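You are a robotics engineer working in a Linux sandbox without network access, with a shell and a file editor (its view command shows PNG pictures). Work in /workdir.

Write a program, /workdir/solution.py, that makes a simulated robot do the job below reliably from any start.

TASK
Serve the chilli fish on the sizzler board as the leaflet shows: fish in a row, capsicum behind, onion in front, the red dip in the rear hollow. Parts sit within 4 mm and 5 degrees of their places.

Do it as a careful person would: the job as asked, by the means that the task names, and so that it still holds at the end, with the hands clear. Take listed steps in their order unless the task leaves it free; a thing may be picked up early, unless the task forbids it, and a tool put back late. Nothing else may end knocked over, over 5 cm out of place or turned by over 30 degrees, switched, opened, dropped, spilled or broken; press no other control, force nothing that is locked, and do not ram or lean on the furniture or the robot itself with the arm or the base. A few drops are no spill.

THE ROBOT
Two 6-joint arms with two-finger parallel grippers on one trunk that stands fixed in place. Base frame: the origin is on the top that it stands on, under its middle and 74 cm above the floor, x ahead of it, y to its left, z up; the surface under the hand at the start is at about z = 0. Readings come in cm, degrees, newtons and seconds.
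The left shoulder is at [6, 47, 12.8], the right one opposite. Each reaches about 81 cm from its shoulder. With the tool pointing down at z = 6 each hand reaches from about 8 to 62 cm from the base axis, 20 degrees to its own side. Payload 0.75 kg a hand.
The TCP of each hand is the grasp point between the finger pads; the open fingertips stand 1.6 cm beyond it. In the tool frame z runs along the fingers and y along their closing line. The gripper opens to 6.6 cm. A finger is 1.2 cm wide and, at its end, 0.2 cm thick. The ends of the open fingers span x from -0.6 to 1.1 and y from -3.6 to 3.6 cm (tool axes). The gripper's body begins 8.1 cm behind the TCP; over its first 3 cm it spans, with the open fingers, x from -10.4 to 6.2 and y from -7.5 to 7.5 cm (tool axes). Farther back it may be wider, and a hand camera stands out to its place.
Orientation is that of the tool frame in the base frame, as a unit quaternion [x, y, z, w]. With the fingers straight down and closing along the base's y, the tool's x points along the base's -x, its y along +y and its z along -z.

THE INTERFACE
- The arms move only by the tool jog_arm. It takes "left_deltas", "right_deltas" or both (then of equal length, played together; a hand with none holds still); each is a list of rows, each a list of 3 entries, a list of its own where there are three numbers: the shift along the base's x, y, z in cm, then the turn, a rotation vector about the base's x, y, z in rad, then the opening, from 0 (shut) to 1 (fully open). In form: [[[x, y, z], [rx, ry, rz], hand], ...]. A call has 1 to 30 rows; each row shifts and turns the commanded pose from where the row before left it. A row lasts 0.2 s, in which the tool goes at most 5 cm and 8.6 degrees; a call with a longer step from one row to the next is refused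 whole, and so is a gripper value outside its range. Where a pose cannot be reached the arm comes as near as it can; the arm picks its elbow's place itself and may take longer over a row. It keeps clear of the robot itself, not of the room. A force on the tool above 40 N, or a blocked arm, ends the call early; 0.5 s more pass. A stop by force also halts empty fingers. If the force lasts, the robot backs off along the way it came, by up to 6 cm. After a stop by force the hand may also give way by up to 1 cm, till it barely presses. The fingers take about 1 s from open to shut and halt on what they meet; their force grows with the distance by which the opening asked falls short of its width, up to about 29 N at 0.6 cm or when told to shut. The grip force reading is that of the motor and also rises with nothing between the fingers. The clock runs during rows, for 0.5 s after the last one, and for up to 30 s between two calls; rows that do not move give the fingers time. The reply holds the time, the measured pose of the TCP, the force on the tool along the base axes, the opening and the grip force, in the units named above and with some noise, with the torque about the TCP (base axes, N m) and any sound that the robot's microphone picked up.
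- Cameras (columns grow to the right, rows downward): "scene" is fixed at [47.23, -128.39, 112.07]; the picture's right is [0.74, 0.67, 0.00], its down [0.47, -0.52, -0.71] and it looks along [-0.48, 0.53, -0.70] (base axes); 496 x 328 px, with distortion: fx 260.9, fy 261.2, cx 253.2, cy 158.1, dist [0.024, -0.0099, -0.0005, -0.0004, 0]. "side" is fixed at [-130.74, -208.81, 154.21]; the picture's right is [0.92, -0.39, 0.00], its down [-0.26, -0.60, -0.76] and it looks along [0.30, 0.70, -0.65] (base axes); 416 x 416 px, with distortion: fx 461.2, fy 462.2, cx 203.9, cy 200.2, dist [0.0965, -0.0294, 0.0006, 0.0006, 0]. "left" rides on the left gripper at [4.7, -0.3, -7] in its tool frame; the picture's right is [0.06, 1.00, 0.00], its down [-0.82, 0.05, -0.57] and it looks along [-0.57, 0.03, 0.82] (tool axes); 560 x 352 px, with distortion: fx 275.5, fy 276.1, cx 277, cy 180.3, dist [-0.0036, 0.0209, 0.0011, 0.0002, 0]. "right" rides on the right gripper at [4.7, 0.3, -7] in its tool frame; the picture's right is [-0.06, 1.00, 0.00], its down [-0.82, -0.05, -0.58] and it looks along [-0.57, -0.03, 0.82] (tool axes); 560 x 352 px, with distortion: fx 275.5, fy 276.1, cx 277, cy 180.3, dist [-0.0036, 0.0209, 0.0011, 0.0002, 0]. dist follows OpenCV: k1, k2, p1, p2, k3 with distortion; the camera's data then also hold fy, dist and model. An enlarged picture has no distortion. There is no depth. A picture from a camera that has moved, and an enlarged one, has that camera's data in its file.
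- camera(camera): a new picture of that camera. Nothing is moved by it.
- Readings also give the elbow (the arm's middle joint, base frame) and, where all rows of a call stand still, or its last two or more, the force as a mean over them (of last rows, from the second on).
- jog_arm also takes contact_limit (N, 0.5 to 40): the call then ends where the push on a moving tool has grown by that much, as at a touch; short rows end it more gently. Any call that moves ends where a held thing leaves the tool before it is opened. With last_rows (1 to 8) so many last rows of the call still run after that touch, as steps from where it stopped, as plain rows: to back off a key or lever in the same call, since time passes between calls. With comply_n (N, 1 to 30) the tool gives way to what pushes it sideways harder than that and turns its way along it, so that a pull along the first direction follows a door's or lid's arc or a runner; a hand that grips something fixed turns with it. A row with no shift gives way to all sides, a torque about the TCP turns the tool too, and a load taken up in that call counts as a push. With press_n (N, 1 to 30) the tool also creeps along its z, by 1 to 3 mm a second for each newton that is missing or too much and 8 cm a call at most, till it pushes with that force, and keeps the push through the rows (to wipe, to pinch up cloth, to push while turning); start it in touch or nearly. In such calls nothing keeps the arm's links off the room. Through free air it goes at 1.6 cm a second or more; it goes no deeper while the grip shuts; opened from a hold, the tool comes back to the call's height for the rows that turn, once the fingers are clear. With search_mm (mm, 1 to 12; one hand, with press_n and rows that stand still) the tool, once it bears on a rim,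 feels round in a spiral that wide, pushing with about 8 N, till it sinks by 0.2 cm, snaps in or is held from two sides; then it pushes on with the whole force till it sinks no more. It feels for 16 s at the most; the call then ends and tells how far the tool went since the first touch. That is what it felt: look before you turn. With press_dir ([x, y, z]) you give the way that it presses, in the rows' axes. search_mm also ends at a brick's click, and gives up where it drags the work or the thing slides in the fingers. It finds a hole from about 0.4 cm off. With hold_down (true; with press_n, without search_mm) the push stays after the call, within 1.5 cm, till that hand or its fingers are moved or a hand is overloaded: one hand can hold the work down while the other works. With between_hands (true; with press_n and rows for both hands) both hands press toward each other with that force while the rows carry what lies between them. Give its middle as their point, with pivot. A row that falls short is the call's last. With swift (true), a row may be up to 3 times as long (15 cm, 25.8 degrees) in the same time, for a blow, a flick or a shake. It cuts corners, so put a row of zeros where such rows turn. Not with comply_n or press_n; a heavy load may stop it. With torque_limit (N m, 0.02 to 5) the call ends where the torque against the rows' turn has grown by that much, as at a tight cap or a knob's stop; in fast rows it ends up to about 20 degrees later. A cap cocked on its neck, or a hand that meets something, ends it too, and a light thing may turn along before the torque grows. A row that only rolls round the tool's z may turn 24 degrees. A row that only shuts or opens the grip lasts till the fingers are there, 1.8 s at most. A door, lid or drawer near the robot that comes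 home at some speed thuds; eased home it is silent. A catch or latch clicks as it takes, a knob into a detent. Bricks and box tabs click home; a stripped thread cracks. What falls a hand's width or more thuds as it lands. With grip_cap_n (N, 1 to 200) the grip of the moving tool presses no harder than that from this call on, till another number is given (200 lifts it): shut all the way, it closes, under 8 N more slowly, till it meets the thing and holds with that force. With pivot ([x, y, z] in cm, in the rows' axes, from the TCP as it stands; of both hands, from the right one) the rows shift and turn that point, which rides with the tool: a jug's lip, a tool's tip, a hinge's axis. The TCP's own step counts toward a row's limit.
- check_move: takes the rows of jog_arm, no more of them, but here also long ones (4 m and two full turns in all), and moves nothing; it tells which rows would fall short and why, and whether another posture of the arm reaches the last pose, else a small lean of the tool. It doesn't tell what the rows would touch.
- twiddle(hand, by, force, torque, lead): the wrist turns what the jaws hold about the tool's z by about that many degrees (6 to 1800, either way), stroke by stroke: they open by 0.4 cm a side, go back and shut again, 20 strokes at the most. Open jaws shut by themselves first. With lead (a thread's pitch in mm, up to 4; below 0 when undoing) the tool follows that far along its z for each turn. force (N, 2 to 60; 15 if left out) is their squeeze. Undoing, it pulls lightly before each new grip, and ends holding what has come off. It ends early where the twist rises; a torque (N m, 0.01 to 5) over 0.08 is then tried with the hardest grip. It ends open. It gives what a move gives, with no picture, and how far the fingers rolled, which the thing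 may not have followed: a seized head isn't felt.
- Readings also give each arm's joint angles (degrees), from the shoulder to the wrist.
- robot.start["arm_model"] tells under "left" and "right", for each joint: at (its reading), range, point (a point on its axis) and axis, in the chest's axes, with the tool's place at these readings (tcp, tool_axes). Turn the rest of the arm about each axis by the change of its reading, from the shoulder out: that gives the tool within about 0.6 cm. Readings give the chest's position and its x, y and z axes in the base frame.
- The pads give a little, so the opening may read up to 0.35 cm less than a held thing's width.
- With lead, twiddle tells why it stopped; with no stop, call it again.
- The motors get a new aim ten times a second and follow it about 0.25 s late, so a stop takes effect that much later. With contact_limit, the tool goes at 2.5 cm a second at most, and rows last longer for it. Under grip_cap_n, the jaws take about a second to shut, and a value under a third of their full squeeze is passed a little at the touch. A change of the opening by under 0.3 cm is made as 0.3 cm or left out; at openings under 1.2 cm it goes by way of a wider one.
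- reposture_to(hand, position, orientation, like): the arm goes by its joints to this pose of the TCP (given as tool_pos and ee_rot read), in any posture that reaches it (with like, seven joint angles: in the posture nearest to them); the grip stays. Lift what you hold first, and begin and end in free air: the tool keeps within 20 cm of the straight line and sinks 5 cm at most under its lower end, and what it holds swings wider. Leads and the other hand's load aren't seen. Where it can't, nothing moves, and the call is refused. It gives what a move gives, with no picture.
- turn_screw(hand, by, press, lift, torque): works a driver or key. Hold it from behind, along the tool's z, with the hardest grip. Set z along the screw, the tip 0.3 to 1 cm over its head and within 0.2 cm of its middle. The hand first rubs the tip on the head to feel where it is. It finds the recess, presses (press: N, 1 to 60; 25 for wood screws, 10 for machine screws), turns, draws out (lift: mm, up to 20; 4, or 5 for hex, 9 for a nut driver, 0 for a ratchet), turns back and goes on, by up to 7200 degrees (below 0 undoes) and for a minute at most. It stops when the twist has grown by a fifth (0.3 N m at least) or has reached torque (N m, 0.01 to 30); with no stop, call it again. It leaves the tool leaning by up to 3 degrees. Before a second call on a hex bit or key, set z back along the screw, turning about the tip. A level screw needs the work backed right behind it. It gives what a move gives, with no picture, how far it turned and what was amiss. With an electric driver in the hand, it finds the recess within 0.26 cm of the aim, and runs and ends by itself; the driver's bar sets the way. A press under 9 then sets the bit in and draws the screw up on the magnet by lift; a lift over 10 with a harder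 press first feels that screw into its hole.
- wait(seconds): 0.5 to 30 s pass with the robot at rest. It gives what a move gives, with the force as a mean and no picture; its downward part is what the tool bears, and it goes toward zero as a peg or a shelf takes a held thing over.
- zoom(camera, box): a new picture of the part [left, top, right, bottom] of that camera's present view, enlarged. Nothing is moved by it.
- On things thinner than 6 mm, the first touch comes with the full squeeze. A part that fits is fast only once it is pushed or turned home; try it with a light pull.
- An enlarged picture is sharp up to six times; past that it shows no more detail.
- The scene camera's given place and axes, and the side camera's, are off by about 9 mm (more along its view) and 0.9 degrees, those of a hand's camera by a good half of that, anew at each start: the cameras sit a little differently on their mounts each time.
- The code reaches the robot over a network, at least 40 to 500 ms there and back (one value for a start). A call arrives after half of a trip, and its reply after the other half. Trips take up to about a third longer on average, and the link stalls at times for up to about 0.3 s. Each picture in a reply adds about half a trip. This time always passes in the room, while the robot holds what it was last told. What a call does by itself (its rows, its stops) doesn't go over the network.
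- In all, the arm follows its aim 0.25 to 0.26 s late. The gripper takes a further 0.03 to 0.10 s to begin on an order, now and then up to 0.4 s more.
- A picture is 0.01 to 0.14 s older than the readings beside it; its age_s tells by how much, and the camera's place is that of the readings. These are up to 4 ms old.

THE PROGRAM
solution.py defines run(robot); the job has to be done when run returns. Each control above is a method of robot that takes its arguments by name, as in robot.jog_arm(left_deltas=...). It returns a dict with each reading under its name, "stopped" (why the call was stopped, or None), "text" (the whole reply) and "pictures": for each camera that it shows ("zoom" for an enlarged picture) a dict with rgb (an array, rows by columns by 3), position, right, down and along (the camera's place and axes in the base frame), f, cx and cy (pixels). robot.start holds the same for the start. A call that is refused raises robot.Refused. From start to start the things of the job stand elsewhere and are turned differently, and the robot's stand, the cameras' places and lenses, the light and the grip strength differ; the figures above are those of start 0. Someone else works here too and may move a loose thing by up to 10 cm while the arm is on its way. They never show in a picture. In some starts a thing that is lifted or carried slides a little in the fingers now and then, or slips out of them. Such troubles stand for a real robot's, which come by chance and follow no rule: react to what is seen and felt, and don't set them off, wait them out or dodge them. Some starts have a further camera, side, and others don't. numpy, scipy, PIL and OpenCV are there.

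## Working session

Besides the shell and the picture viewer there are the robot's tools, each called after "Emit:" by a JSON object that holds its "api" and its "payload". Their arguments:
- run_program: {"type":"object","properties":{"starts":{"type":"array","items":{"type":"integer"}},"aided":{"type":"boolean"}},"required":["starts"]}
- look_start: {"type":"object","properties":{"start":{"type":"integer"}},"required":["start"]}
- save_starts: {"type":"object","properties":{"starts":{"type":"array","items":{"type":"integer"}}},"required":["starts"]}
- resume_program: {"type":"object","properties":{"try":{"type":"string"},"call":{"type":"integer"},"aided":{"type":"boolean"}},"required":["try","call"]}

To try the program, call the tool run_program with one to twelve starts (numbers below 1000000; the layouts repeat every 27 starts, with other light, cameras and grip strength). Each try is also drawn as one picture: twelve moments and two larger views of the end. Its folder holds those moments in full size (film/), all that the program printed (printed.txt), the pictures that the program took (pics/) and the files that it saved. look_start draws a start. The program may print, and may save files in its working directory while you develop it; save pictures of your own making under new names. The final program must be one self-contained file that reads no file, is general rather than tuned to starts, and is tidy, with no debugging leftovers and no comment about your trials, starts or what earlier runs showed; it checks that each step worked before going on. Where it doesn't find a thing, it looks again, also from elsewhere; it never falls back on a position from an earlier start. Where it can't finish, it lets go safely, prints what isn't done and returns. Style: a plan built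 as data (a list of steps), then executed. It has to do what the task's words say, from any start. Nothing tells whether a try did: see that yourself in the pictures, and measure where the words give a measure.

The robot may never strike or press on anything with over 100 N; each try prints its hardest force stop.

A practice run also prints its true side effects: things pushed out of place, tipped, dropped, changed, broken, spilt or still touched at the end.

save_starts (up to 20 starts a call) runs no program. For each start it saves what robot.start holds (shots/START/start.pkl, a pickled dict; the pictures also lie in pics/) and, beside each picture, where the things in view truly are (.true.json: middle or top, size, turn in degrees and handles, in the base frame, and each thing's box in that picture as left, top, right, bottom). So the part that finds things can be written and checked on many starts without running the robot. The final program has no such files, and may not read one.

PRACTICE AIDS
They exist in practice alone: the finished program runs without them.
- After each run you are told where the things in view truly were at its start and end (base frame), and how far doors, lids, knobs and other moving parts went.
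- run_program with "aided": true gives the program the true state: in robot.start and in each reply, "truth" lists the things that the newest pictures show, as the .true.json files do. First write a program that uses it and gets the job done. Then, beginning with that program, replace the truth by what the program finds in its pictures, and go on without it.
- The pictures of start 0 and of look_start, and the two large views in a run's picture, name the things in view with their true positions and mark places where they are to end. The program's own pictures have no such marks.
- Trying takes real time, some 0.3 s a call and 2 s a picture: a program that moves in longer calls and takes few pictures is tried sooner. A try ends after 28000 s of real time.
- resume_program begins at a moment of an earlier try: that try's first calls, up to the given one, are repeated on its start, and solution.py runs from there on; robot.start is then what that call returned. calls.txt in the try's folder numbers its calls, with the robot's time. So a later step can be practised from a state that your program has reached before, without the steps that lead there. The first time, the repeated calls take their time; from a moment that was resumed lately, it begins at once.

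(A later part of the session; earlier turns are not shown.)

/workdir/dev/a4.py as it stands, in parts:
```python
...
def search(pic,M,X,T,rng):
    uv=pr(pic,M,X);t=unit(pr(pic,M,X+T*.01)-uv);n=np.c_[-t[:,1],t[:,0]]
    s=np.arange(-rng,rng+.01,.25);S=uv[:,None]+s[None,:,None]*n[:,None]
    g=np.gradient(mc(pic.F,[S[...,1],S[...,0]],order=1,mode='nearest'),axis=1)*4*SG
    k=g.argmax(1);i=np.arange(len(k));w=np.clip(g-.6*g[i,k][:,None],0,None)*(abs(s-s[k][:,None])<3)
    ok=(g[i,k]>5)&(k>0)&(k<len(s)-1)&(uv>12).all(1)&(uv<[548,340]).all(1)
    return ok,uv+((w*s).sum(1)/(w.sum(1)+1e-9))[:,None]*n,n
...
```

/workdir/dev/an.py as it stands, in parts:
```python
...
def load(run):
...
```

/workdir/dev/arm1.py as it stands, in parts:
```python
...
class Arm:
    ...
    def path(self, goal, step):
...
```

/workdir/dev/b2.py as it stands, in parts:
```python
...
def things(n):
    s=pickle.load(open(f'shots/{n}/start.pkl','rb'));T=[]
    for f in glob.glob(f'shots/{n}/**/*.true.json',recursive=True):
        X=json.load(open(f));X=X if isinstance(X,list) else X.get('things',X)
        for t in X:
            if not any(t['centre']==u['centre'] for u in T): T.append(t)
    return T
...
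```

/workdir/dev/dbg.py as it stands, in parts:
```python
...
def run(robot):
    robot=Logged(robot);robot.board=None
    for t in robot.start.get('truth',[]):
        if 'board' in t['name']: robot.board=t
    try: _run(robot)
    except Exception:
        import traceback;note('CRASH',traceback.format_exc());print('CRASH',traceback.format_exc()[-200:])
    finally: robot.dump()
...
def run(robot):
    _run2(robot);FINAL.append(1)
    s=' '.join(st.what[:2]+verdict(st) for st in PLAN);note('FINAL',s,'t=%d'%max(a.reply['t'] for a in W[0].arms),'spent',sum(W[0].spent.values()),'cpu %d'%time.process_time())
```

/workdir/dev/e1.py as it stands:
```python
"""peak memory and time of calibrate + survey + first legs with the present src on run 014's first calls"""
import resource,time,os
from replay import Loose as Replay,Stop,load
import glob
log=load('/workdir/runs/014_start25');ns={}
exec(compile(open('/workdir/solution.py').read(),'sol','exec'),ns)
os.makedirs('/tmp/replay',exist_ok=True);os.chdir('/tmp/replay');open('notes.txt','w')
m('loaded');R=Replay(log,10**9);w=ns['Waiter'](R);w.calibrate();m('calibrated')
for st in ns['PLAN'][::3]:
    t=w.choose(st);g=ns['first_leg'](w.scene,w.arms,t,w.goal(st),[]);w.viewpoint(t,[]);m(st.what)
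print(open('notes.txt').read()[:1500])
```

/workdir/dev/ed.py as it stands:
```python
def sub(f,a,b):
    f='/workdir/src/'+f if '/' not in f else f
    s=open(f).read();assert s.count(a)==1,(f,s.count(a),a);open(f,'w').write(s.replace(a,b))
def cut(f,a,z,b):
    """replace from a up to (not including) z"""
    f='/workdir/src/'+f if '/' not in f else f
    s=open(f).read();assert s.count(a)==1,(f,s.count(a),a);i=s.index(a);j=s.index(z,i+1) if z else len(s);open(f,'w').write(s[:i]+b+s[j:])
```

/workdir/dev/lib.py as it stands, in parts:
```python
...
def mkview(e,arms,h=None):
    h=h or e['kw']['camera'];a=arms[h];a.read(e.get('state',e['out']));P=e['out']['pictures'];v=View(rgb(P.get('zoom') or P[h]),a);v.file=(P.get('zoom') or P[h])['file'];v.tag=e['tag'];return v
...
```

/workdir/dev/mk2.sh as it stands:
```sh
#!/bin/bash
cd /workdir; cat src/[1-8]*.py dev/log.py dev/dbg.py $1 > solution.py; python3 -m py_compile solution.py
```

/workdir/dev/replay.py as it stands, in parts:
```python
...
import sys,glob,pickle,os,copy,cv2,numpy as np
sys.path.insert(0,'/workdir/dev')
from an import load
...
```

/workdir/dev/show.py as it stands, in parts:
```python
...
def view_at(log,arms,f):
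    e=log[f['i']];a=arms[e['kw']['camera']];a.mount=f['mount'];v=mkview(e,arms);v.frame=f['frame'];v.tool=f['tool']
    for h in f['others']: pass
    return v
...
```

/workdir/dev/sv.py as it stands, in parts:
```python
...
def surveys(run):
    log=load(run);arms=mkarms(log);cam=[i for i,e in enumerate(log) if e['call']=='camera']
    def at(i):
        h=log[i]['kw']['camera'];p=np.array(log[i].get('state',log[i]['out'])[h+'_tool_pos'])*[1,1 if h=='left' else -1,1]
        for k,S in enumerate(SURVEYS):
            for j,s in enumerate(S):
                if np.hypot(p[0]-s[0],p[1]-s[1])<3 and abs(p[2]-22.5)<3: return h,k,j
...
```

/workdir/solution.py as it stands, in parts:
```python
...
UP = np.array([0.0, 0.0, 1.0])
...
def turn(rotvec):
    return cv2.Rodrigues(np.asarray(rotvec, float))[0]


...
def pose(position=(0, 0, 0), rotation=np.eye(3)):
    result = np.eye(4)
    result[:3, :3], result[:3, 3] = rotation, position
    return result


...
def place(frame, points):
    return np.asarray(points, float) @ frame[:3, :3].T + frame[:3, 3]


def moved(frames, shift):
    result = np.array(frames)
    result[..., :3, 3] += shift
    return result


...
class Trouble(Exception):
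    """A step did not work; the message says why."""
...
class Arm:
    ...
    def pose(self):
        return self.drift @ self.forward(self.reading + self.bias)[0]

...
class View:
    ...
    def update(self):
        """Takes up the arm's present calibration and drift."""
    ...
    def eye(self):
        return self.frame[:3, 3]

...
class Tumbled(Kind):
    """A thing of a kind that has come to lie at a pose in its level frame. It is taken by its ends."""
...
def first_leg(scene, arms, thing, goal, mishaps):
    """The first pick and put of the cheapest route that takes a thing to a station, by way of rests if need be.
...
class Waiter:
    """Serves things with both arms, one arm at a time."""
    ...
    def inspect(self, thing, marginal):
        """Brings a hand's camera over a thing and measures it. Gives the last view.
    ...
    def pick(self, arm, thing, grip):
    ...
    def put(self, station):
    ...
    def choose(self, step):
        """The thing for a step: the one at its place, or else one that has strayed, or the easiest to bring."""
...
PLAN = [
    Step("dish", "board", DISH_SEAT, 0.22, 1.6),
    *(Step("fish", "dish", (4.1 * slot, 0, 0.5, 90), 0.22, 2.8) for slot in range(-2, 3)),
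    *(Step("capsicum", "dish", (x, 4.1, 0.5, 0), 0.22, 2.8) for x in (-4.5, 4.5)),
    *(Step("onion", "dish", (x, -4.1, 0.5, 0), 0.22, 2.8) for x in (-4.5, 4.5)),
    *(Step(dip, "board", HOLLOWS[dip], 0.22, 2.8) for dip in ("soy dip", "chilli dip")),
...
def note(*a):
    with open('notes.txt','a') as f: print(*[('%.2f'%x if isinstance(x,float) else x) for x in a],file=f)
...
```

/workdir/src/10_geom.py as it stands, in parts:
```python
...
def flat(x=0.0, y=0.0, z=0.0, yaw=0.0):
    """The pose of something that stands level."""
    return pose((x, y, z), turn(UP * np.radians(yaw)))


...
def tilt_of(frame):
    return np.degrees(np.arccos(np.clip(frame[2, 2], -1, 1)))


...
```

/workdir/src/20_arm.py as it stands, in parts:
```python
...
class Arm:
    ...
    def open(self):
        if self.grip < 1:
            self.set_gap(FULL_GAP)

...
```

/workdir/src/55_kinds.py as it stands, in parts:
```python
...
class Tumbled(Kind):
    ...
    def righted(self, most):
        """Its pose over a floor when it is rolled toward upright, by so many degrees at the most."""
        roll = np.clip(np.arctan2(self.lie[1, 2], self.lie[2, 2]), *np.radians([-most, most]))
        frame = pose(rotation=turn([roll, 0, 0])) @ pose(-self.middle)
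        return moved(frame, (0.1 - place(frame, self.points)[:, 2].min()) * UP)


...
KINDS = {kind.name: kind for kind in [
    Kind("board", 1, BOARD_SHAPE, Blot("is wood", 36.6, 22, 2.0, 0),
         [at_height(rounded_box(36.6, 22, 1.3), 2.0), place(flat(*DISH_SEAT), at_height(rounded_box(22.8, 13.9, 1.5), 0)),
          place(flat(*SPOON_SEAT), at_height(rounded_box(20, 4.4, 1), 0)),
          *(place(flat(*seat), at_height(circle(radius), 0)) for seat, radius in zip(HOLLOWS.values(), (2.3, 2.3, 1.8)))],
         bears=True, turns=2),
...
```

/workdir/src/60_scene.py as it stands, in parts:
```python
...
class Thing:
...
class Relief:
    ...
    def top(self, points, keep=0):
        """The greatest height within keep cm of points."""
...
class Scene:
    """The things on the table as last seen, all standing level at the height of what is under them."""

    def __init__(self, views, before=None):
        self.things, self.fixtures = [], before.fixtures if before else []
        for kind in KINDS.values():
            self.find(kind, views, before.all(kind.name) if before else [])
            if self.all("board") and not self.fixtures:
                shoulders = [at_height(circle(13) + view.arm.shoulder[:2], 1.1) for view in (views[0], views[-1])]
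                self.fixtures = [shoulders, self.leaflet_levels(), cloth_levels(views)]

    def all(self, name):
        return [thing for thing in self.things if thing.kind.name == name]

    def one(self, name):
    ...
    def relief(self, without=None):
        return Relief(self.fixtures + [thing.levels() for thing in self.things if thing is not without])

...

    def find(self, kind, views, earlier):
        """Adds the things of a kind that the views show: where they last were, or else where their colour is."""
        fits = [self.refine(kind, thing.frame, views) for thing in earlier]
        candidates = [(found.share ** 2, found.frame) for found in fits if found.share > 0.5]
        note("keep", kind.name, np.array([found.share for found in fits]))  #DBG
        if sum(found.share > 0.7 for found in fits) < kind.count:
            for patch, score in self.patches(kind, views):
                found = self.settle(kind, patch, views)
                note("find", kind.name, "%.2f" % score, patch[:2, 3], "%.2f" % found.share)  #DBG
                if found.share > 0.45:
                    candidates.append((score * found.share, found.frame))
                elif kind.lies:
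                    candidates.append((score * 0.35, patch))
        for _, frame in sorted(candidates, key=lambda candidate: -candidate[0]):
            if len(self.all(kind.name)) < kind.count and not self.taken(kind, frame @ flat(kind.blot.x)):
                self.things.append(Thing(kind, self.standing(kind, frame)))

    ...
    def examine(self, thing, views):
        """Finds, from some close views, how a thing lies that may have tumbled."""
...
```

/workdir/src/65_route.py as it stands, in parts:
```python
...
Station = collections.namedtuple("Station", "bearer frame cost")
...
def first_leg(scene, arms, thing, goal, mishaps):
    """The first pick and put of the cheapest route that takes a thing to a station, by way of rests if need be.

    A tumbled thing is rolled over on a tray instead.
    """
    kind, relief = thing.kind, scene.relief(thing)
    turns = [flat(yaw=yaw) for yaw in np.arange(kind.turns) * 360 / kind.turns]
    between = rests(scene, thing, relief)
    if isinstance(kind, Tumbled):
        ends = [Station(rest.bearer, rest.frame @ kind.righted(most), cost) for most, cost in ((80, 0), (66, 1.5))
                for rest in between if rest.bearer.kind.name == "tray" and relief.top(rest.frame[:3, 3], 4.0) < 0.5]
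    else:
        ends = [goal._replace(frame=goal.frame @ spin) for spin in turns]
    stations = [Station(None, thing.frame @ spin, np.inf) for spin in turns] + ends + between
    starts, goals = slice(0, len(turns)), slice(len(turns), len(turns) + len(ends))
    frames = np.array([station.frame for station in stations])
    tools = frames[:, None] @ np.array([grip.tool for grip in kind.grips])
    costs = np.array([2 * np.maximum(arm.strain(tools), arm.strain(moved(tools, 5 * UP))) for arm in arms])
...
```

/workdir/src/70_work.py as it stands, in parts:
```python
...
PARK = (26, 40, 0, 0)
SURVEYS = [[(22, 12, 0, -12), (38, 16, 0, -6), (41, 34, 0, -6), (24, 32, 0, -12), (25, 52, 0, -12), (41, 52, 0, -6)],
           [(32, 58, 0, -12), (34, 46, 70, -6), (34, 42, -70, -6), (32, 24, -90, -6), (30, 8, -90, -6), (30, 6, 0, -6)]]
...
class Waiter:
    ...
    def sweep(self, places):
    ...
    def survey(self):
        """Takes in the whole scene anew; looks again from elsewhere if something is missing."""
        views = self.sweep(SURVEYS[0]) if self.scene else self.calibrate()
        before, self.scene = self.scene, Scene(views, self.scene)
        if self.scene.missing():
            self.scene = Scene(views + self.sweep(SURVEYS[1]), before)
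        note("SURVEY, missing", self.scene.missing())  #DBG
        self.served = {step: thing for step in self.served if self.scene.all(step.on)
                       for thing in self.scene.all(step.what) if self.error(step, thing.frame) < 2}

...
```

View /workdir/pics/m.png

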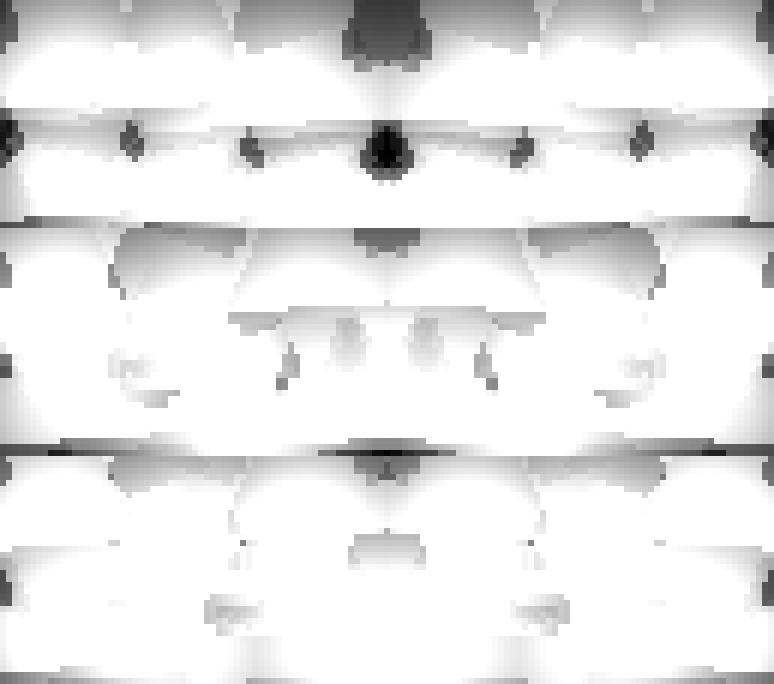

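```bash
cd /workdir; python3 - <<'E'
import sys;sys.path.insert(0,'/workdir/dev')
from ed import *
sub('70_work.py','[[(22, 12, 0, -12), (38, 16, 0, -6), (41, 34, 0, -6), (24, 32, 0, -12), (25, 52, 0, -12), (41, 52, 0, -6)],','[[(43, 14, 0, 0), (28, 6, 0, -18), (25, 26, 0, -18), (37, 34, 0, -18), (43, 54, 0, -18), (28, 54, 0, -18)],')
sub('70_work.py','self.scene = Scene(views + self.sweep(SURVEYS[1]), before)','self.scene = Scene(views + self.sweep(SURVEYS[1]), before, tumbled=True)')
f='60_scene.py'
sub(f,'''    """The things on the table as last seen, all standing level at the height of what is under them."""

    def __init__(self, views, before=None):''','''    """The things on the table as last seen, all standing level at the height of what is under them.

    With tumbled, a patch of the right colour counts as a thing even if the upright outline does not fit it.
    """

    def __init__(self, views, before=None, tumbled=False):''')
sub(f,'if before else [])\n            if self.all("board")','if before else [], tumbled and kind.lies)\n            if self.all("board")')
sub(f,'def find(self, kind, views, earlier):','def find(self, kind, views, earlier, tumbled):')
sub(f,'elif kind.lies:','elif tumbled:')
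sub('/workdir/dev/sv.py','''    def at(i):''','''    SURVEYS=lib.SURVEYS if run[5:8]>'018' else [[(22, 12, 0, -12), (38, 16, 0, -6), (41, 34, 0, -6), (24, 32, 0, -12), (25, 52, 0, -12), (41, 52, 0, -6)]]
    def at(i):''')
E
(python3 dev/c8.py 0 1 2 3 4 5 6 7 8 9 10 11 12 13 > /tmp/a.txt 2>&1 &  python3 dev/c8.py 14 15 16 17 18 19 20 21 22 23 24 25 26 > /tmp/b.txt 2>&1; wait); cat /tmp/a.txt /tmp/b.txt | sed 's/|dis/|D/;s/|fis/|f/g;s/|cap/|c/g;s/|oni/|o/g' | cut -c1-230
```

```text
0 21s  |D6 l19 |f8 l30 |f11 r10>b l0 |f11 r10>b l0 |f11 r10>b l0 |f10 r30 |c11 r10>b l0 |c11 r10>b l0 |o11 r10>b l0 |o11 r10>b l0 |soy5 l10 |chi6 l20 |spo11 r30 |lim5 l0
1 20s  |D9 l23 |f11 r0>b l10 |f9 r30 |f7 r20 |f6 r20 |f5 r10 |c11 r0>b l10 |c8 r20 |o11 r0>b l10 |o11 r10>b l10 |soy8 l30 |chi11 l10>b r0 |spo6 r10 |lim7 l20
2 21s  |D8 l21 |f10 r0>b l0 |f10 r0>b l0 |f10 r30 |f8 r30 |f6 r20 |c10 r0>b l0 |c10 r0>b l10 |o10 r0>b l0 |o9 r30 |soy6 l20 |chi8 l30 |spo8 r20 |none
3 20s  |D7 l21 |f10 r0>b l0 |f10 r0>b l0 |f10 r0>b l0 |f8 r30 |f7 r20 |c10 r0>b l0 |c10 r0>b l10 |o10 r0>b l0 |o11 r10>b l0 |soy7 l20 |chi8 l30 |spo7 r20 |lim6 l10
4 18s  |D9 l23 |f11 r0>b l20 |f10 r30 |f8 r30 |f6 r20 |f10 r10 |c12 r0>b l20 |c10 r20 |o12 r0>b l20 |o6 r10 |soy9 l30 |chi12 l20>b r0 |spo6 r10 |lim8 l20
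5 20s  |D7 l19 |f10 r0>b l0 |f10 r0>b l0 |f10 r0>b l0 |f8 r30 |f7 r20 |c10 r0>b l0 |c10 r0>b l10 |o10 r0>b l0 |o9 r30 |soy7 l20 |chi8 l30 |spo7 r20 |lim6 l10
6 17s  |D11 l18 |f8 r30 |f7 r20 |f6 r10 |f6 r0 |f7 r10 |c12 r30 |c6 r10 |o12 r30 |o5 r0 |soy12 l20>b r0 |chi12 l20>b r0 |spo5 r0 |lim8 l30
7 20s  |D14 l22 |f10 r30 |f7 r30 |f6 r20 |f5 r10 |f7 r10 |c12 r0>b l20 |c9 r20 |o9 r30 |o10 r0>b r0 |soy12 l20>b r0 |chi12 l20>b r0 |spo5 r0 |none
8 18s  |D9 l23 |f7 r20 |f6 r20 |f6 r10 |f5 r0 |f7 r10 |c11 r30 |c9 r20 |o7 r10 |o8 r10 |soy13 l20>b r0 |chi13 l20>b r0 |spo5 r0 |lim9 l30
9 23s  |D8 l21 |f11 r0>b l10 |f11 r0>b l10 |f8 r30 |f7 r20 |f6 r10 |c11 r0>b l10 |none |o11 r0>b l10 |o6 r20 |soy8 l30 |chi11 l20>b r0 |spo20 r0>t r10 |lim7 l20
10 20s  |D6 l18 |f7 l20 |f9 l30 |f10 r10>b l0 |f10 r10>b l0 |f9 r30 |c11 r10>b l0 |c11 r10>b l0 |o11 r10>b l0 |o11 r10>b l0 |soy5 l10 |chi6 l20 |spo9 r30 |lim5 l0
11 20s  |D8 l21 |f10 r0>b l0 |f10 r0>b l0 |f10 r30 |f8 r30 |f8 r20 |c10 r0>b l0 |c12 r10>b l0 |o10 r0>b l0 |o10 r0>b l0 |soy6 l20 |chi8 l30 |spo8 r20 |lim6 l10
12 19s  |D7 l19 |f10 r0>b l0 |f10 r0>b l0 |f10 r0>b l0 |f9 r30 |f8 r20 |c10 r0>b l0 |c10 r0>b l0 |o10 r0>b l0 |o10 r0>b l0 |soy6 l20 |chi8 l30 |spo7 r20 |lim6 l10
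13 11s  |D8 l21 |f8 r30 |f6 r20 |f5 r10 |f5 r0 |f7 r10 |c11 r30 |c6 r10 |o7 r10 |o5 r0 |soy13 l30>b r0 |chi13 l30>b r0 |spo5 r0 |lim11 l30
14 20s  |D7 l19 |f10 r0>b l0 |f10 r0>b l0 |f10 r0>b l0 |f8 r30 |f7 r20 |c10 r0>b l0 |c10 r0>b l0 |o10 r0>b l0 |o10 r0>b l0 |soy6 l20 |chi8 l30 |spo7 r20 |lim6 l10
15 21s  |D6 l18 |f9 l30 |f10 r10>b l0 |f10 r10>b l0 |f10 r10>b l0 |f8 r30 |c11 r10>b l0 |c11 r10>b l0 |o11 r10>b l0 |o11 r10>b l0 |soy5 l10 |chi6 l20 |spo10 r30 |lim5 l0
16 20s  |D10 l14 |f10 r0>b l10 |f9 r30 |f7 r20 |f7 r10 |f10 r10 |c11 r0>b l10 |c9 r20 |o11 r0>b l10 |o16 r10>b l10 |soy8 l30 |chi11 l10>b r0 |spo6 r10 |lim7 l20
17 21s  |D7 l19 |f10 r0>b l10 |f10 r0>b l10 |f10 r0>b l10 |f11 r0>b l10 |f10 r20 |c10 r0>b l10 |c11 r10>b l10 |o10 r0>b l10 |o8 r30 |soy7 l20 |chi8 l30 |spo7 r20 |lim6 l20
18 23s  |D7 l19 |f10 r0>b l0 |f10 r0>b l0 |f10 r0>b l0 |f8 r30 |f6 r20 |c10 r0>b l0 |c10 r0>b l10 |o10 r0>b l0 |o10 r0>b l0 |soy7 l20 |chi8 l30 |spo7 r20 |none
19 20s  |D9 l23 |f11 r0>b l10 |f10 r30 |f9 r20 |f7 r20 |f7 r10 |c11 r0>b l10 |none |o11 r0>b l10 |o6 r10 |soy8 l30 |chi11 l10>b r0 |spo6 r10 |lim7 l20
20 17s  |D8 l19 |f8 r30 |f7 r20 |f6 r10 |f7 r0 |f10 r20 |c11 r0>b l20 |c6 r10 |o12 r0>b l20 |o5 r0 |soy8 l30 |chi11 l20>b r0 |spo6 r0 |lim9 l30
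21 21s  |D10 l27 |f11 r0>b l20 |f11 r0>b l20 |f8 r30 |f7 r20 |f7 r20 |c11 r0>b l20 |c11 r30 |o12 r0>b l20 |o14 r10>b l10 |soy9 l30 |chi11 l20>b r10 |spo6 r10 |lim8 l30
22 20s  |D7 l19 |f10 r0>b l0 |f10 r0>b l0 |f10 r30 |f8 r30 |f6 r20 |c10 r0>b l0 |c10 r0>b l0 |o10 r0>b l0 |o10 r0>b l0 |soy6 l20 |chi7 l30 |spo8 r20 |lim6 l10
23 20s  |D10 l23 |f10 r0>b l10 |f10 r30 |f8 r30 |f6 r20 |f6 r10 |c11 r0>b l10 |c10 r20 |o11 r0>b l10 |o12 r0>b l10 |soy8 l30 |chi11 l10>b r0 |spo6 r10 |lim7 l20
24 21s  |D6 l18 |f7 l30 |f10 r10>b l0 |f10 r10>b l0 |f10 r10>b l0 |f12 r30 |c10 r10>b l0 |c10 r10>b l0 |o10 r10>b l0 |o10 r10>b l0 |soy5 l10 |chi6 l20 |spo9 r30 |lim5 l0
25 23s  |D6 l18 |f6 l20 |f10 l30 |f11 r10>b l0 |f11 r10>b l0 |f11 r10>b l0 |c12 r10>t l10 |c13 r10>b l0 |o11 r10>b l0 |o11 r10>b l0 |soy5 l0 |chi6 l10 |spo13 r0>t l20 |lim5 l0
26 21s  |D6 l18 |f9 l30 |f10 r10>b l0 |f10 r10>b l0 |f10 r10>b l0 |f10 r30 |c11 r10>b l0 |c11 r10>b l0 |o11 r10>b l0 |o11 r10>b l0 |soy5 l10 |chi7 l20 |spo9 r30 |lim5 l0
```

```bash
cd /workdir; cat > dev/x9.py <<'E'
import os
SPOIL={}
_serve=Waiter.serve
def spoil(w,thing,n,sign):
    real=Tumbled.righted
    for k in range(n):
        w.inspect(thing,lambda f:False)
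        if not isinstance(thing.kind,Tumbled): thing.kind=Tumbled(thing.kind,np.eye(4));s=sign
        else: s=-np.sign(thing.kind.lie[1,2])
        def away(self,most):
            f=pose(rotation=turn([s*np.radians(most if thing.kind.name!='lime' else 40),0,0]))@pose(-self.middle);return moved(f,(.1-place(f,self.points)[:,2].min())*UP)
        Tumbled.righted=away
        try: leg=first_leg(w.scene,w.arms,thing,None,[])
        finally: Tumbled.righted=real
        note('SPOIL',thing.kind.name,k,leg.cost);thing.frame=leg.start;thing.upright=False
        w.pick(leg.arm,thing,leg.grip);w.put(leg.end)
    raise Trouble('spoiled')
def _s(w,step):
    b=w.arms[0].robot.board['centre']
    if step is PLAN[0] and not SPOIL:
        note('cwd',os.getcwd());SPOIL[0]=0
        if np.hypot(b[0]-B2[0],b[1]-B2[1])<.06: SPOIL.update({PLAN[3]:(2,1),PLAN[6]:(1,1),PLAN[8]:(2,-1)})
        if np.hypot(b[0]-B10[0],b[1]-B10[1])<.06: SPOIL.update({PLAN[2]:(1,-1),PLAN[7]:(2,1),PLAN[9]:(1,-1)})
    if step in SPOIL: spoil(w,w.choose(step),*SPOIL.pop(step))
    _serve(w,step)
Waiter.serve=_s
E
python3 - >> dev/x9.py <<'E'
import sys;sys.path.insert(0,'/workdir/dev')
from b2 import things
for n in(2,10): print('B%d=%s'%(n,[t for t in things(n) if 'board' in t['name']][0]['centre']))
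E
tail -2 dev/x9.py; dev/mk2.sh dev/x9.py; sed -i "s/w=ns\['Waiter'\](R);w.calibrate()/w=ns['Waiter'](R,ns['PLAN']);w.survey()/" dev/e1.py; python3 -m pyflakes solution.py 2>&1 | head
```

```text
B2=[35.5, 7.4, 1.0]
B10=[34.1, 13.7, 1.0]
python3.13: No module named pyflakes
```

```bash
cd /workdir; cat > dev/y1.py <<'E'
from show import *
import lib,re
lib.note=lambda *a:None;lib.truly=lambda *a:''
import sv
run=glob.glob('runs/018*')[0];log,arms,G=sv.surveys(run);S=Scene([mkview(log[i],arms) for i in G[0]]);F=pickle.load(open(run+'/fits.pkl','rb'))
tb=[t for t in log[0]['out']['truth'] if 'board' in t['name']][0]
for l in open(run+'/notes.txt'):
    if not l.startswith('SEE'): continue
    i=int(l.split()[-1]);m=re.search(r'\] (-?[\d.]+) (\d+) \[',l);c=np.array(eval(re.search(r'\[.*?\]',l).group()));k=KINDS[l.split()[1]]
    if i not in(117,158,168,178,188,290,402,412,422,432,453): continue
    f=[f for f in F if f['i']==i][0];v=view_at(log,arms,f)
    t=Thing(k,flat(*c[:2],1.4));S.things.append(t);t0=time.time()
    try:
        S.examine(t,[v]);s='upright' if t.upright else 'tilt %d z %.1f'%(tilt_of(t.kind.lie),t.kind.middle[2])
        s+=' %.0fs'%(time.time()-t0)
        if not t.upright:
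            g=first_leg(S,list(arms.values()),t,None,[]);s+=' leg %.1f %s w%.1f -> %s tilt %d'%(g.cost,g.arm.side,g.grip.width,g.end.frame[:3,3],tilt_of(g.end.frame@t.kind.lie))
    except Trouble as e: s=e
    print(i,k.name,m.group(2),s,'%.0fs'%(time.time()-t0));S.things.remove(t)
E
python3 dev/y1.py 2>&1 | tail -20
```

```text
117 fish 0 upright 0s 0s
158 fish 87 tilt 88 z 1.5 0s leg inf left w4.5 -> [38.296 17.205  1.4  ] tilt 88 0s
168 fish 168 tilt 169 z 1.7 0s leg inf left w4.5 -> [37.346 16.933  1.4  ] tilt 169 0s
178 fish 130 tilt 149 z 1.7 0s leg inf left w4.5 -> [37.154 17.113  1.4  ] tilt 149 0s
188 fish 79 tilt 75 z 1.8 0s leg inf left w4.5 -> [37.254 16.782  1.4  ] tilt 75 0s
290 fish 168 tilt 167 z 1.3 0s leg inf left w4.5 -> [37.332 17.336  1.4  ] tilt 167 0s
402 capsicum 0 upright 0s 0s
412 capsicum 90 tilt 95 z 1.4 0s leg inf left w3.5 -> [37.623 17.046  1.4  ] tilt 95 1s
422 capsicum 171 tilt 158 z 0.8 0s leg inf left w3.5 -> [36.897 16.909  1.4  ] tilt 158 1s
432 capsicum 90 tilt 92 z 1.0 0s leg inf left w3.5 -> [35.834 17.426  1.4  ] tilt 92 1s
453 capsicum 171 tilt 170 z 1.0 0s leg inf left w3.5 -> [36.279 18.018  1.4  ] tilt 170 1s
```

```bash
cd /workdir; python3 - <<'E'
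import sys;sys.path.insert(0,'/workdir/dev')
from ed import *
cut('65_route.py','        ends = [Station(rest.bearer, rest.frame @ kind.righted','    else:','''        rolls = [(kind.righted(80), 0.0), (kind.righted(66), 1.5)]
        ends = [Station(rest.bearer, rest.frame @ roll, cost + 6 * (relief.top(rest.frame[:3, 3], 4.0) > 0.5))
                for roll, cost in rolls for rest in between]
''')
sub('65_route.py','A tumbled thing is rolled over on a tray instead.','A tumbled thing is rolled over at a rest instead, best on a free part of a tray.')
E
python3 dev/y1.py 2>&1 | tail -20; dev/mk2.sh dev/x9.py
```

```text
117 fish 0 upright 0s 0s
158 fish 87 tilt 88 z 1.5 0s leg 12.6 left w4.5 -> [27.583  4.767  3.183] tilt 8 1s
168 fish 168 tilt 169 z 1.7 0s leg 12.6 left w4.5 -> [27.442  4.683  3.406] tilt 90 1s
178 fish 130 tilt 149 z 1.7 0s leg 12.6 left w4.5 -> [27.402  4.66   3.361] tilt 69 1s
188 fish 79 tilt 75 z 1.8 0s leg 12.6 left w4.5 -> [27.366  4.639  2.871] tilt 0 1s
290 fish 168 tilt 167 z 1.3 0s leg 12.6 left w4.5 -> [27.702  4.837  3.455] tilt 87 1s
402 capsicum 0 upright 0s 0s
412 capsicum 90 tilt 95 z 1.4 0s leg 13.1 left w3.5 -> [27.772  4.878  3.033] tilt 29 1s
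422 capsicum 171 tilt 158 z 0.8 0s leg 12.6 left w3.5 -> [28.157  5.104  3.271] tilt 94 1s
432 capsicum 90 tilt 92 z 1.0 0s leg 13.1 left w3.5 -> [28.075  5.056  3.12 ] tilt 26 1s
453 capsicum 171 tilt 170 z 1.0 0s leg 12.6 left w3.5 -> [28.01   5.018  3.133] tilt 99 1s
```

Emit:
{"api": "run_program", "payload": {"starts": [2,10,4,9,21,26], "aided": true}}

```text
start 2: the program ran to its end; ended at 3186 s after 1740 calls; force stops 0; side effects: none; picture: runs/019_start2/film.png
truly, at the start (base frame, cm): wooden sizzler board middle [35.5, 7.4, 1.0], turned -93.0 degrees; black sizzler dish middle [39.2, 48.6, 1.4], turned -3.0 degrees; glazed chilli fish piece middle [27.9, -22.9, 1.6], turned -8.0 degrees; glazed chilli fish piece middle [28.3, -29.3, 1.6], turned 17.0 degrees; glazed chilli fish piece middle [28.3, -35.9, 1.6], turned -18.0 degrees; glazed chilli fish piece middle [35.2, -22.9, 1.6], turned 12.0 degrees; glazed chilli fish piece middle [35.6, -29.4, 1.6], turned -3.0 degrees; capsicum chunk middle [41.9, -22.2, 1.3], turned -73.0 degrees; capsicum chunk middle [42.1, -28.7, 1.3], turned -98.0 degrees; red onion chunk middle [47.2, -25.6, 1.3], turned -106.0 degrees; red onion chunk middle [49.2, -30.6, 1.3], turned 2.0 degrees; glass of chilli dip middle [48.3, 36.6, 2.1], turned -93.0 degrees; glass of soy dip middle [39.3, 37.1, 2.1], turned -93.0 degrees; black handled serving spoon middle [43.3, -37.5, 1.1], turned -178.0 degrees; white food tray middle [38.6, -29.8, 0.7], turned -88.0 degrees; sizzler leaflet middle [64.1, 8.2, 13.3], turned -91.0 degrees
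truly, at the end (base frame, cm): wooden sizzler board middle [35.6, 7.4, 1.0], turned -93.0 degrees; black sizzler dish middle [38.5, 11.6, 2.4], turned -93.0 degrees; glazed chilli fish piece middle [38.7, 15.9, 3.1], turned -2.0 degrees; glazed chilli fish piece middle [38.1, 7.7, 3.1], turned -4.0 degrees; glazed chilli fish piece middle [37.9, 3.6, 3.1], turned -4.0 degrees; glazed chilli fish piece middle [38.9, 19.9, 3.1], turned -3.0 degrees; glazed chilli fish piece middle [38.3, 11.7, 3.1], turned -5.0 degrees; capsicum chunk middle [34.6, -22.4, 1.5], turned -6.0 degrees; red onion chunk middle [34.0, 7.5, 2.8], turned -94.0 degrees; glass of chilli dip middle [41.6, -6.7, 3.1], turned -39.0 degrees; glass of soy dip middle [34.4, -6.3, 3.1], turned 3.0 degrees; lime half middle [27.6, -5.8, 2.5], turned 46.0 degrees; black handled serving spoon middle [28.1, 12.6, 2.1], turned -94.0 degrees; grey serving tray middle [39.0, 45.0, 0.7], turned -93.0 degrees; yellow napkin middle [36.1, -51.0, 0.6], its own corners [[28.7, -50.8, 0.1], [18.4, -60.4, 0.2], [37.1, -44.7, 0.2], [55.5, -44.3, 0.9]], 54% lying open; white food tray middle [38.6, -29.8, 0.7], turned -88.0 degrees
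Not done: capsicum on the dish at (4.5, 4.1): the capsicum is not where it was

start 10: the program ran to its end; ended at 2792 s after 1741 calls; force stops 0; side effects: none; picture: runs/019_start10/film.png
truly, at the start (base frame, cm): wooden sizzler board middle [34.1, 13.7, 1.0], turned -85.0 degrees; black sizzler dish middle [38.6, 52.3, 1.4], turned 0.0 degrees; glazed chilli fish piece middle [26.5, -12.7, 1.6], turned -11.0 degrees; glazed chilli fish piece middle [26.6, -19.1, 1.6], turned 14.0 degrees; glazed chilli fish piece middle [26.2, -25.7, 1.6], turned -21.0 degrees; glazed chilli fish piece middle [33.8, -13.0, 1.6], turned 9.0 degrees; glazed chilli fish piece middle [33.8, -21.7, 1.6], turned -97.0 degrees; capsicum chunk middle [40.5, -12.6, 1.3], turned -76.0 degrees; capsicum chunk middle [40.6, -21.8, 1.3], turned -125.0 degrees; red onion chunk middle [47.0, -12.8, 1.3], turned -76.0 degrees; red onion chunk middle [47.3, -21.2, 1.3], turned -126.0 degrees; glass of chilli dip middle [48.3, 40.8, 2.1], turned -90.0 degrees; glass of soy dip middle [39.3, 40.8, 2.1], turned -90.0 degrees; lime half middle [30.0, 40.9, 1.5], turned -90.0 degrees; black handled serving spoon middle [41.2, -28.0, 1.1], turned 179.0 degrees; white food tray middle [36.9, -20.1, 0.7], turned -91.0 degrees
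truly, at the end (base frame, cm): wooden sizzler board middle [34.1, 13.7, 1.0], turned -85.0 degrees; black sizzler dish middle [36.1, 18.3, 2.4], turned -85.0 degrees; glazed chilli fish piece middle [36.2, 18.4, 3.1], turned 5.0 degrees; glazed chilli fish piece middle [36.9, 10.4, 3.1], turned 6.0 degrees; glazed chilli fish piece middle [35.7, 22.4, 3.1], turned 4.0 degrees; glazed chilli fish piece middle [36.5, 14.3, 3.1], turned 4.0 degrees; capsicum chunk middle [27.3, 3.6, 2.9], turned 125.0 degrees; red onion chunk middle [31.6, 22.5, 2.8], turned -86.0 degrees; red onion chunk middle [32.5, 13.7, 2.8], turned -85.0 degrees; glass of chilli dip middle [42.2, 0.7, 3.1], turned -71.0 degrees; glass of soy dip middle [35.1, 0.0, 3.1], turned 40.0 degrees; lime half middle [28.4, -0.7, 2.5], turned 20.0 degrees; black handled serving spoon middle [25.8, 17.7, 2.1], turned -85.0 degrees; yellow napkin middle [36.1, -46.0, 0.6], its own corners [[28.7, -45.8, 0.1], [18.4, -55.4, 0.2], [37.1, -39.7, 0.2], [55.5, -39.3, 0.9]], 54% lying open; grey serving tray middle [38.5, 48.7, 0.7], turned -90.0 degrees; white food tray middle [37.0, -20.2, 0.7], turned -91.0 degrees
Not done: capsicum on the dish at (4.5, 4.1): the capsicum cannot be brought to its place

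start 4: the program ran to its end; ended at 1379 s after 805 calls; force stops 0; side effects: none; picture: runs/019_start4/film.png
truly, at the start (base frame, cm): wooden sizzler board middle [36.3, 2.2, 1.0], turned -87.0 degrees; black sizzler dish middle [36.6, 42.7, 1.4], turned -2.0 degrees; glazed chilli fish piece middle [40.9, -29.2, 1.6], turned -176.0 degrees; glazed chilli fish piece middle [27.8, -32.3, 1.6], turned 18.0 degrees; glazed chilli fish piece middle [29.2, -41.8, 1.6], turned 1.0 degrees; glazed chilli fish piece middle [34.4, -22.6, 1.6], turned -167.0 degrees; glazed chilli fish piece middle [26.8, -23.9, 1.6], turned 86.0 degrees; capsicum chunk middle [41.7, -23.4, 1.3], turned -171.0 degrees; capsicum chunk middle [41.9, -34.4, 1.3], turned 75.0 degrees; red onion chunk middle [47.7, -24.5, 1.3], turned -72.0 degrees; red onion chunk middle [47.0, -29.8, 1.3], turned 174.0 degrees; glass of chilli dip middle [46.0, 30.8, 2.1], turned -92.0 degrees; glass of soy dip middle [37.0, 31.1, 2.1], turned -92.0 degrees; lime half middle [27.7, 31.5, 1.5], turned -92.0 degrees; black handled serving spoon middle [43.0, -40.1, 1.1], turned -177.0 degrees; white food tray middle [38.1, -32.6, 0.7], turned -87.0 degrees
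truly, at the end (base frame, cm): wooden sizzler board middle [36.3, 2.2, 1.0], turned -87.0 degrees; black sizzler dish middle [38.8, 6.7, 2.5], turned -88.0 degrees; glazed chilli fish piece middle [38.6, 10.9, 3.2], turned 2.0 degrees; glazed chilli fish piece middle [38.6, 6.9, 3.2], turned 1.0 degrees; glazed chilli fish piece middle [39.0, 2.7, 3.2], turned 1.0 degrees; glazed chilli fish piece middle [38.4, 14.8, 3.2], turned 2.0 degrees; glazed chilli fish piece middle [39.1, -1.4, 3.2], turned 3.0 degrees; capsicum chunk middle [42.6, 11.4, 2.8], turned -87.0 degrees; capsicum chunk middle [43.0, 2.6, 2.9], turned -87.0 degrees; red onion chunk middle [34.5, 11.0, 2.8], turned -88.0 degrees; red onion chunk middle [35.0, 2.2, 2.8], turned -87.0 degrees; glass of chilli dip middle [44.1, -11.2, 3.1], turned 61.0 degrees; glass of soy dip middle [37.0, -11.8, 3.1], turned 44.0 degrees; lime half middle [30.1, -12.2, 2.5], turned 43.0 degrees; black handled serving spoon middle [28.3, 6.4, 2.1], turned -86.0 degrees; grey serving tray middle [36.5, 39.1, 0.7], turned -92.0 degrees

start 9: the program ran to its end; ended at 2442 s after 1179 calls; force stops 0; side effects: none; picture: runs/019_start9/film.png
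truly, at the start (base frame, cm): wooden sizzler board middle [35.2, 3.7, 1.0], turned -85.0 degrees; black sizzler dish middle [38.6, 45.0, 1.4], turned -11.0 degrees; glazed chilli fish piece middle [38.8, -37.2, 1.6], turned 37.0 degrees; glazed chilli fish piece middle [27.2, -29.7, 1.6], turned 15.0 degrees; glazed chilli fish piece middle [27.8, -21.0, 1.6], turned 15.0 degrees; glazed chilli fish piece middle [34.3, -23.5, 1.6], turned 10.0 degrees; glazed chilli fish piece middle [34.5, -30.0, 1.6], turned -5.0 degrees; capsicum chunk middle [42.3, -21.2, 1.3], turned 125.0 degrees; red onion chunk middle [42.4, -29.9, 1.3], turned 134.0 degrees; red onion chunk middle [47.5, -29.5, 1.3], turned -100.0 degrees; glass of chilli dip middle [46.1, 31.8, 2.1], turned -101.0 degrees; glass of soy dip middle [37.2, 33.5, 2.1], turned -101.0 degrees; lime half middle [28.1, 35.3, 1.5], turned -101.0 degrees; black handled serving spoon middle [47.7, -43.7, 0.7], turned 179.0 degrees; white food tray middle [37.5, -30.5, 0.7], turned -90.0 degrees; sizzler leaflet middle [62.2, 4.0, 13.3], turned -90.0 degrees
truly, at the end (base frame, cm): wooden sizzler board middle [35.3, 3.7, 1.0], turned -85.0 degrees; black sizzler dish middle [37.6, 8.5, 2.5], turned -85.0 degrees; glazed chilli fish piece middle [38.0, 4.5, 3.2], turned 4.0 degrees; glazed chilli fish piece middle [37.5, 8.6, 3.2], turned 5.0 degrees; glazed chilli fish piece middle [37.0, 16.4, 3.2], turned 5.0 degrees; glazed chilli fish piece middle [37.3, 12.5, 3.2], turned 3.0 degrees; glazed chilli fish piece middle [38.2, 0.5, 3.2], turned 5.0 degrees; red onion chunk middle [33.0, 12.7, 2.8], turned -86.0 degrees; red onion chunk middle [33.7, 3.6, 2.8], turned -85.0 degrees; glass of chilli dip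 middle [43.3, -9.3, 3.1], turned -155.0 degrees; glass of soy dip middle [36.4, -10.2, 3.1], turned -11.0 degrees; lime half middle [29.8, -10.8, 2.5], turned -4.0 degrees; black handled serving spoon middle [27.0, 7.6, 2.1], turned -84.0 degrees; grey serving tray middle [37.9, 41.5, 0.7], turned -101.0 degrees; white food tray middle [37.4, -30.8, 0.7], turned -89.0 degrees; yellow napkin middle [36.1, -56.0, 0.6], its own corners [[28.6, -55.8, 0.1], [18.4, -65.4, 0.2], [37.1, -49.8, 0.2], [55.5, -49.3, 0.9]], 54% lying open
Not done: spoon on the board at (-4.8, -7.8): the spoon does not lie in the fingers as it should

start 21: the program ran to its end; ended at 1960 s after 1087 calls; force stops 0; side effects: none; picture: runs/019_start21/film.png
truly, at the start (base frame, cm): wooden sizzler board middle [38.3, 3.0, 1.0], turned -88.0 degrees; black sizzler dish middle [36.6, 42.4, 1.4], turned -1.0 degrees; glazed chilli fish piece middle [27.0, -23.3, 1.6], turned -10.0 degrees; glazed chilli fish piece middle [32.5, -30.2, 1.6], turned -37.0 degrees; glazed chilli fish piece middle [28.5, -38.8, 1.6], turned 71.0 degrees; glazed chilli fish piece middle [34.3, -23.5, 1.6], turned 10.0 degrees; glazed chilli fish piece middle [48.7, -30.4, 1.6], turned 52.0 degrees; capsicum chunk middle [42.5, -25.4, 1.3], turned -39.0 degrees; capsicum chunk middle [39.7, -31.7, 1.3], turned 97.0 degrees; red onion chunk middle [49.7, -21.2, 1.3], turned 153.0 degrees; red onion chunk middle [43.3, -44.1, 0.9], turned -135.0 degrees; glass of chilli dip middle [46.2, 30.8, 2.1], turned -91.0 degrees; glass of soy dip middle [37.2, 30.9, 2.1], turned -91.0 degrees; lime half middle [27.9, 31.0, 1.5], turned -91.0 degrees; black handled serving spoon middle [42.0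, -38.3, 1.1], turned -180.0 degrees; white food tray middle [37.5, -30.5, 0.7], turned -90.0 degrees
truly, at the end (base frame, cm): wooden sizzler board middle [38.3, 3.0, 1.0], turned -88.0 degrees; black sizzler dish middle [40.9, 7.4, 2.4], turned -88.0 degrees; glazed chilli fish piece middle [40.9, 11.5, 3.1], turned 1.0 degrees; glazed chilli fish piece middle [41.0, -0.7, 3.1], turned 1.0 degrees; glazed chilli fish piece middle [41.0, 3.4, 3.1], turned 1.0 degrees; glazed chilli fish piece middle [40.7, 15.5, 3.1], turned 2.0 degrees; glazed chilli fish piece middle [40.9, 7.4, 3.1], turned 1.0 degrees; capsicum chunk middle [44.9, 12.1, 2.8], turned -91.0 degrees; capsicum chunk middle [45.0, 3.3, 2.8], turned -88.0 degrees; red onion chunk middle [36.7, 11.8, 2.8], turned -88.0 degrees; red onion chunk middle [37.0, 2.8, 2.8], turned -89.0 degrees; glass of chilli dip middle [45.5, -10.7, 3.1], turned -92.0 degrees; glass of soy dip middle [38.7, -10.7, 3.1], turned 1.0 degrees; lime half middle [31.6, -10.9, 2.5], turned 96.0 degrees; black handled serving spoon middle [30.6, 7.5, 2.1], turned -89.0 degrees; grey serving tray middle [36.5, 38.8, 0.7], turned -91.0 degrees

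start 26: the program ran to its end; ended at 1865 s after 923 calls; force stops 0; side effects: none; picture: runs/019_start26/film.png
truly, at the start (base frame, cm): wooden sizzler board middle [36.2, 13.8, 1.0], turned -88.0 degrees; black sizzler dish middle [37.6, 52.1, 1.4], turned -4.0 degrees; glazed chilli fish piece middle [27.1, -17.0, 1.6], turned -4.0 degrees; glazed chilli fish piece middle [28.0, -23.3, 1.6], turned 21.0 degrees; glazed chilli fish piece middle [29.4, -31.2, 1.6], turned -97.0 degrees; glazed chilli fish piece middle [33.6, -14.9, 1.6], turned -106.0 degrees; glazed chilli fish piece middle [35.3, -22.8, 1.6], turned 1.0 degrees; capsicum chunk middle [41.0, -15.1, 1.3], turned -69.0 degrees; capsicum chunk middle [41.7, -21.6, 1.3], turned -94.0 degrees; red onion chunk middle [47.4, -14.4, 1.3], turned -69.0 degrees; red onion chunk middle [48.1, -20.9, 1.3], turned -94.0 degrees; glass of chilli dip middle [46.5, 39.8, 2.1], turned -94.0 degrees; glass of soy dip middle [37.5, 40.5, 2.1], turned -94.0 degrees; lime half middle [28.3, 41.2, 1.5], turned -94.0 degrees; black handled serving spoon middle [44.6, -33.4, 1.3], turned 161.0 degrees; white food tray middle [38.3, -23.0, 0.7], turned -84.0 degrees
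truly, at the end (base frame, cm): wooden sizzler board middle [36.4, 13.8, 1.0], turned -88.0 degrees; black sizzler dish middle [39.0, 18.2, 2.4], turned -88.0 degrees; glazed chilli fish piece middle [38.7, 26.3, 3.1], turned 1.0 degrees; glazed chilli fish piece middle [38.9, 18.1, 3.1], turned 3.0 degrees; glazed chilli fish piece middle [39.3, 10.1, 3.1], turned 1.0 degrees; glazed chilli fish piece middle [39.0, 14.0, 3.1], turned -1.0 degrees; glazed chilli fish piece middle [38.8, 22.2, 3.1], turned 3.0 degrees; red onion chunk middle [35.2, 13.6, 2.8], turned -89.0 degrees; glass of chilli dip middle [43.7, 0.1, 3.1], turned 33.0 degrees; glass of soy dip middle [36.6, -0.1, 3.1], turned -14.0 degrees; lime half middle [29.8, -0.5, 2.5], turned -168.0 degrees; black handled serving spoon middle [28.4, 18.3, 2.1], turned -88.0 degrees; yellow napkin middle [36.1, -46.0, 0.6], its own corners [[28.6, -45.8, 0.1], [18.4, -55.4, 0.2], [37.1, -39.8, 0.2], [55.5, -39.3, 0.9]], 54% lying open; grey serving tray middle [37.4, 48.5, 0.7], turned -94.0 degrees; white food tray middle [38.3, -23.0, 0.7], turned -84.0 degrees
```

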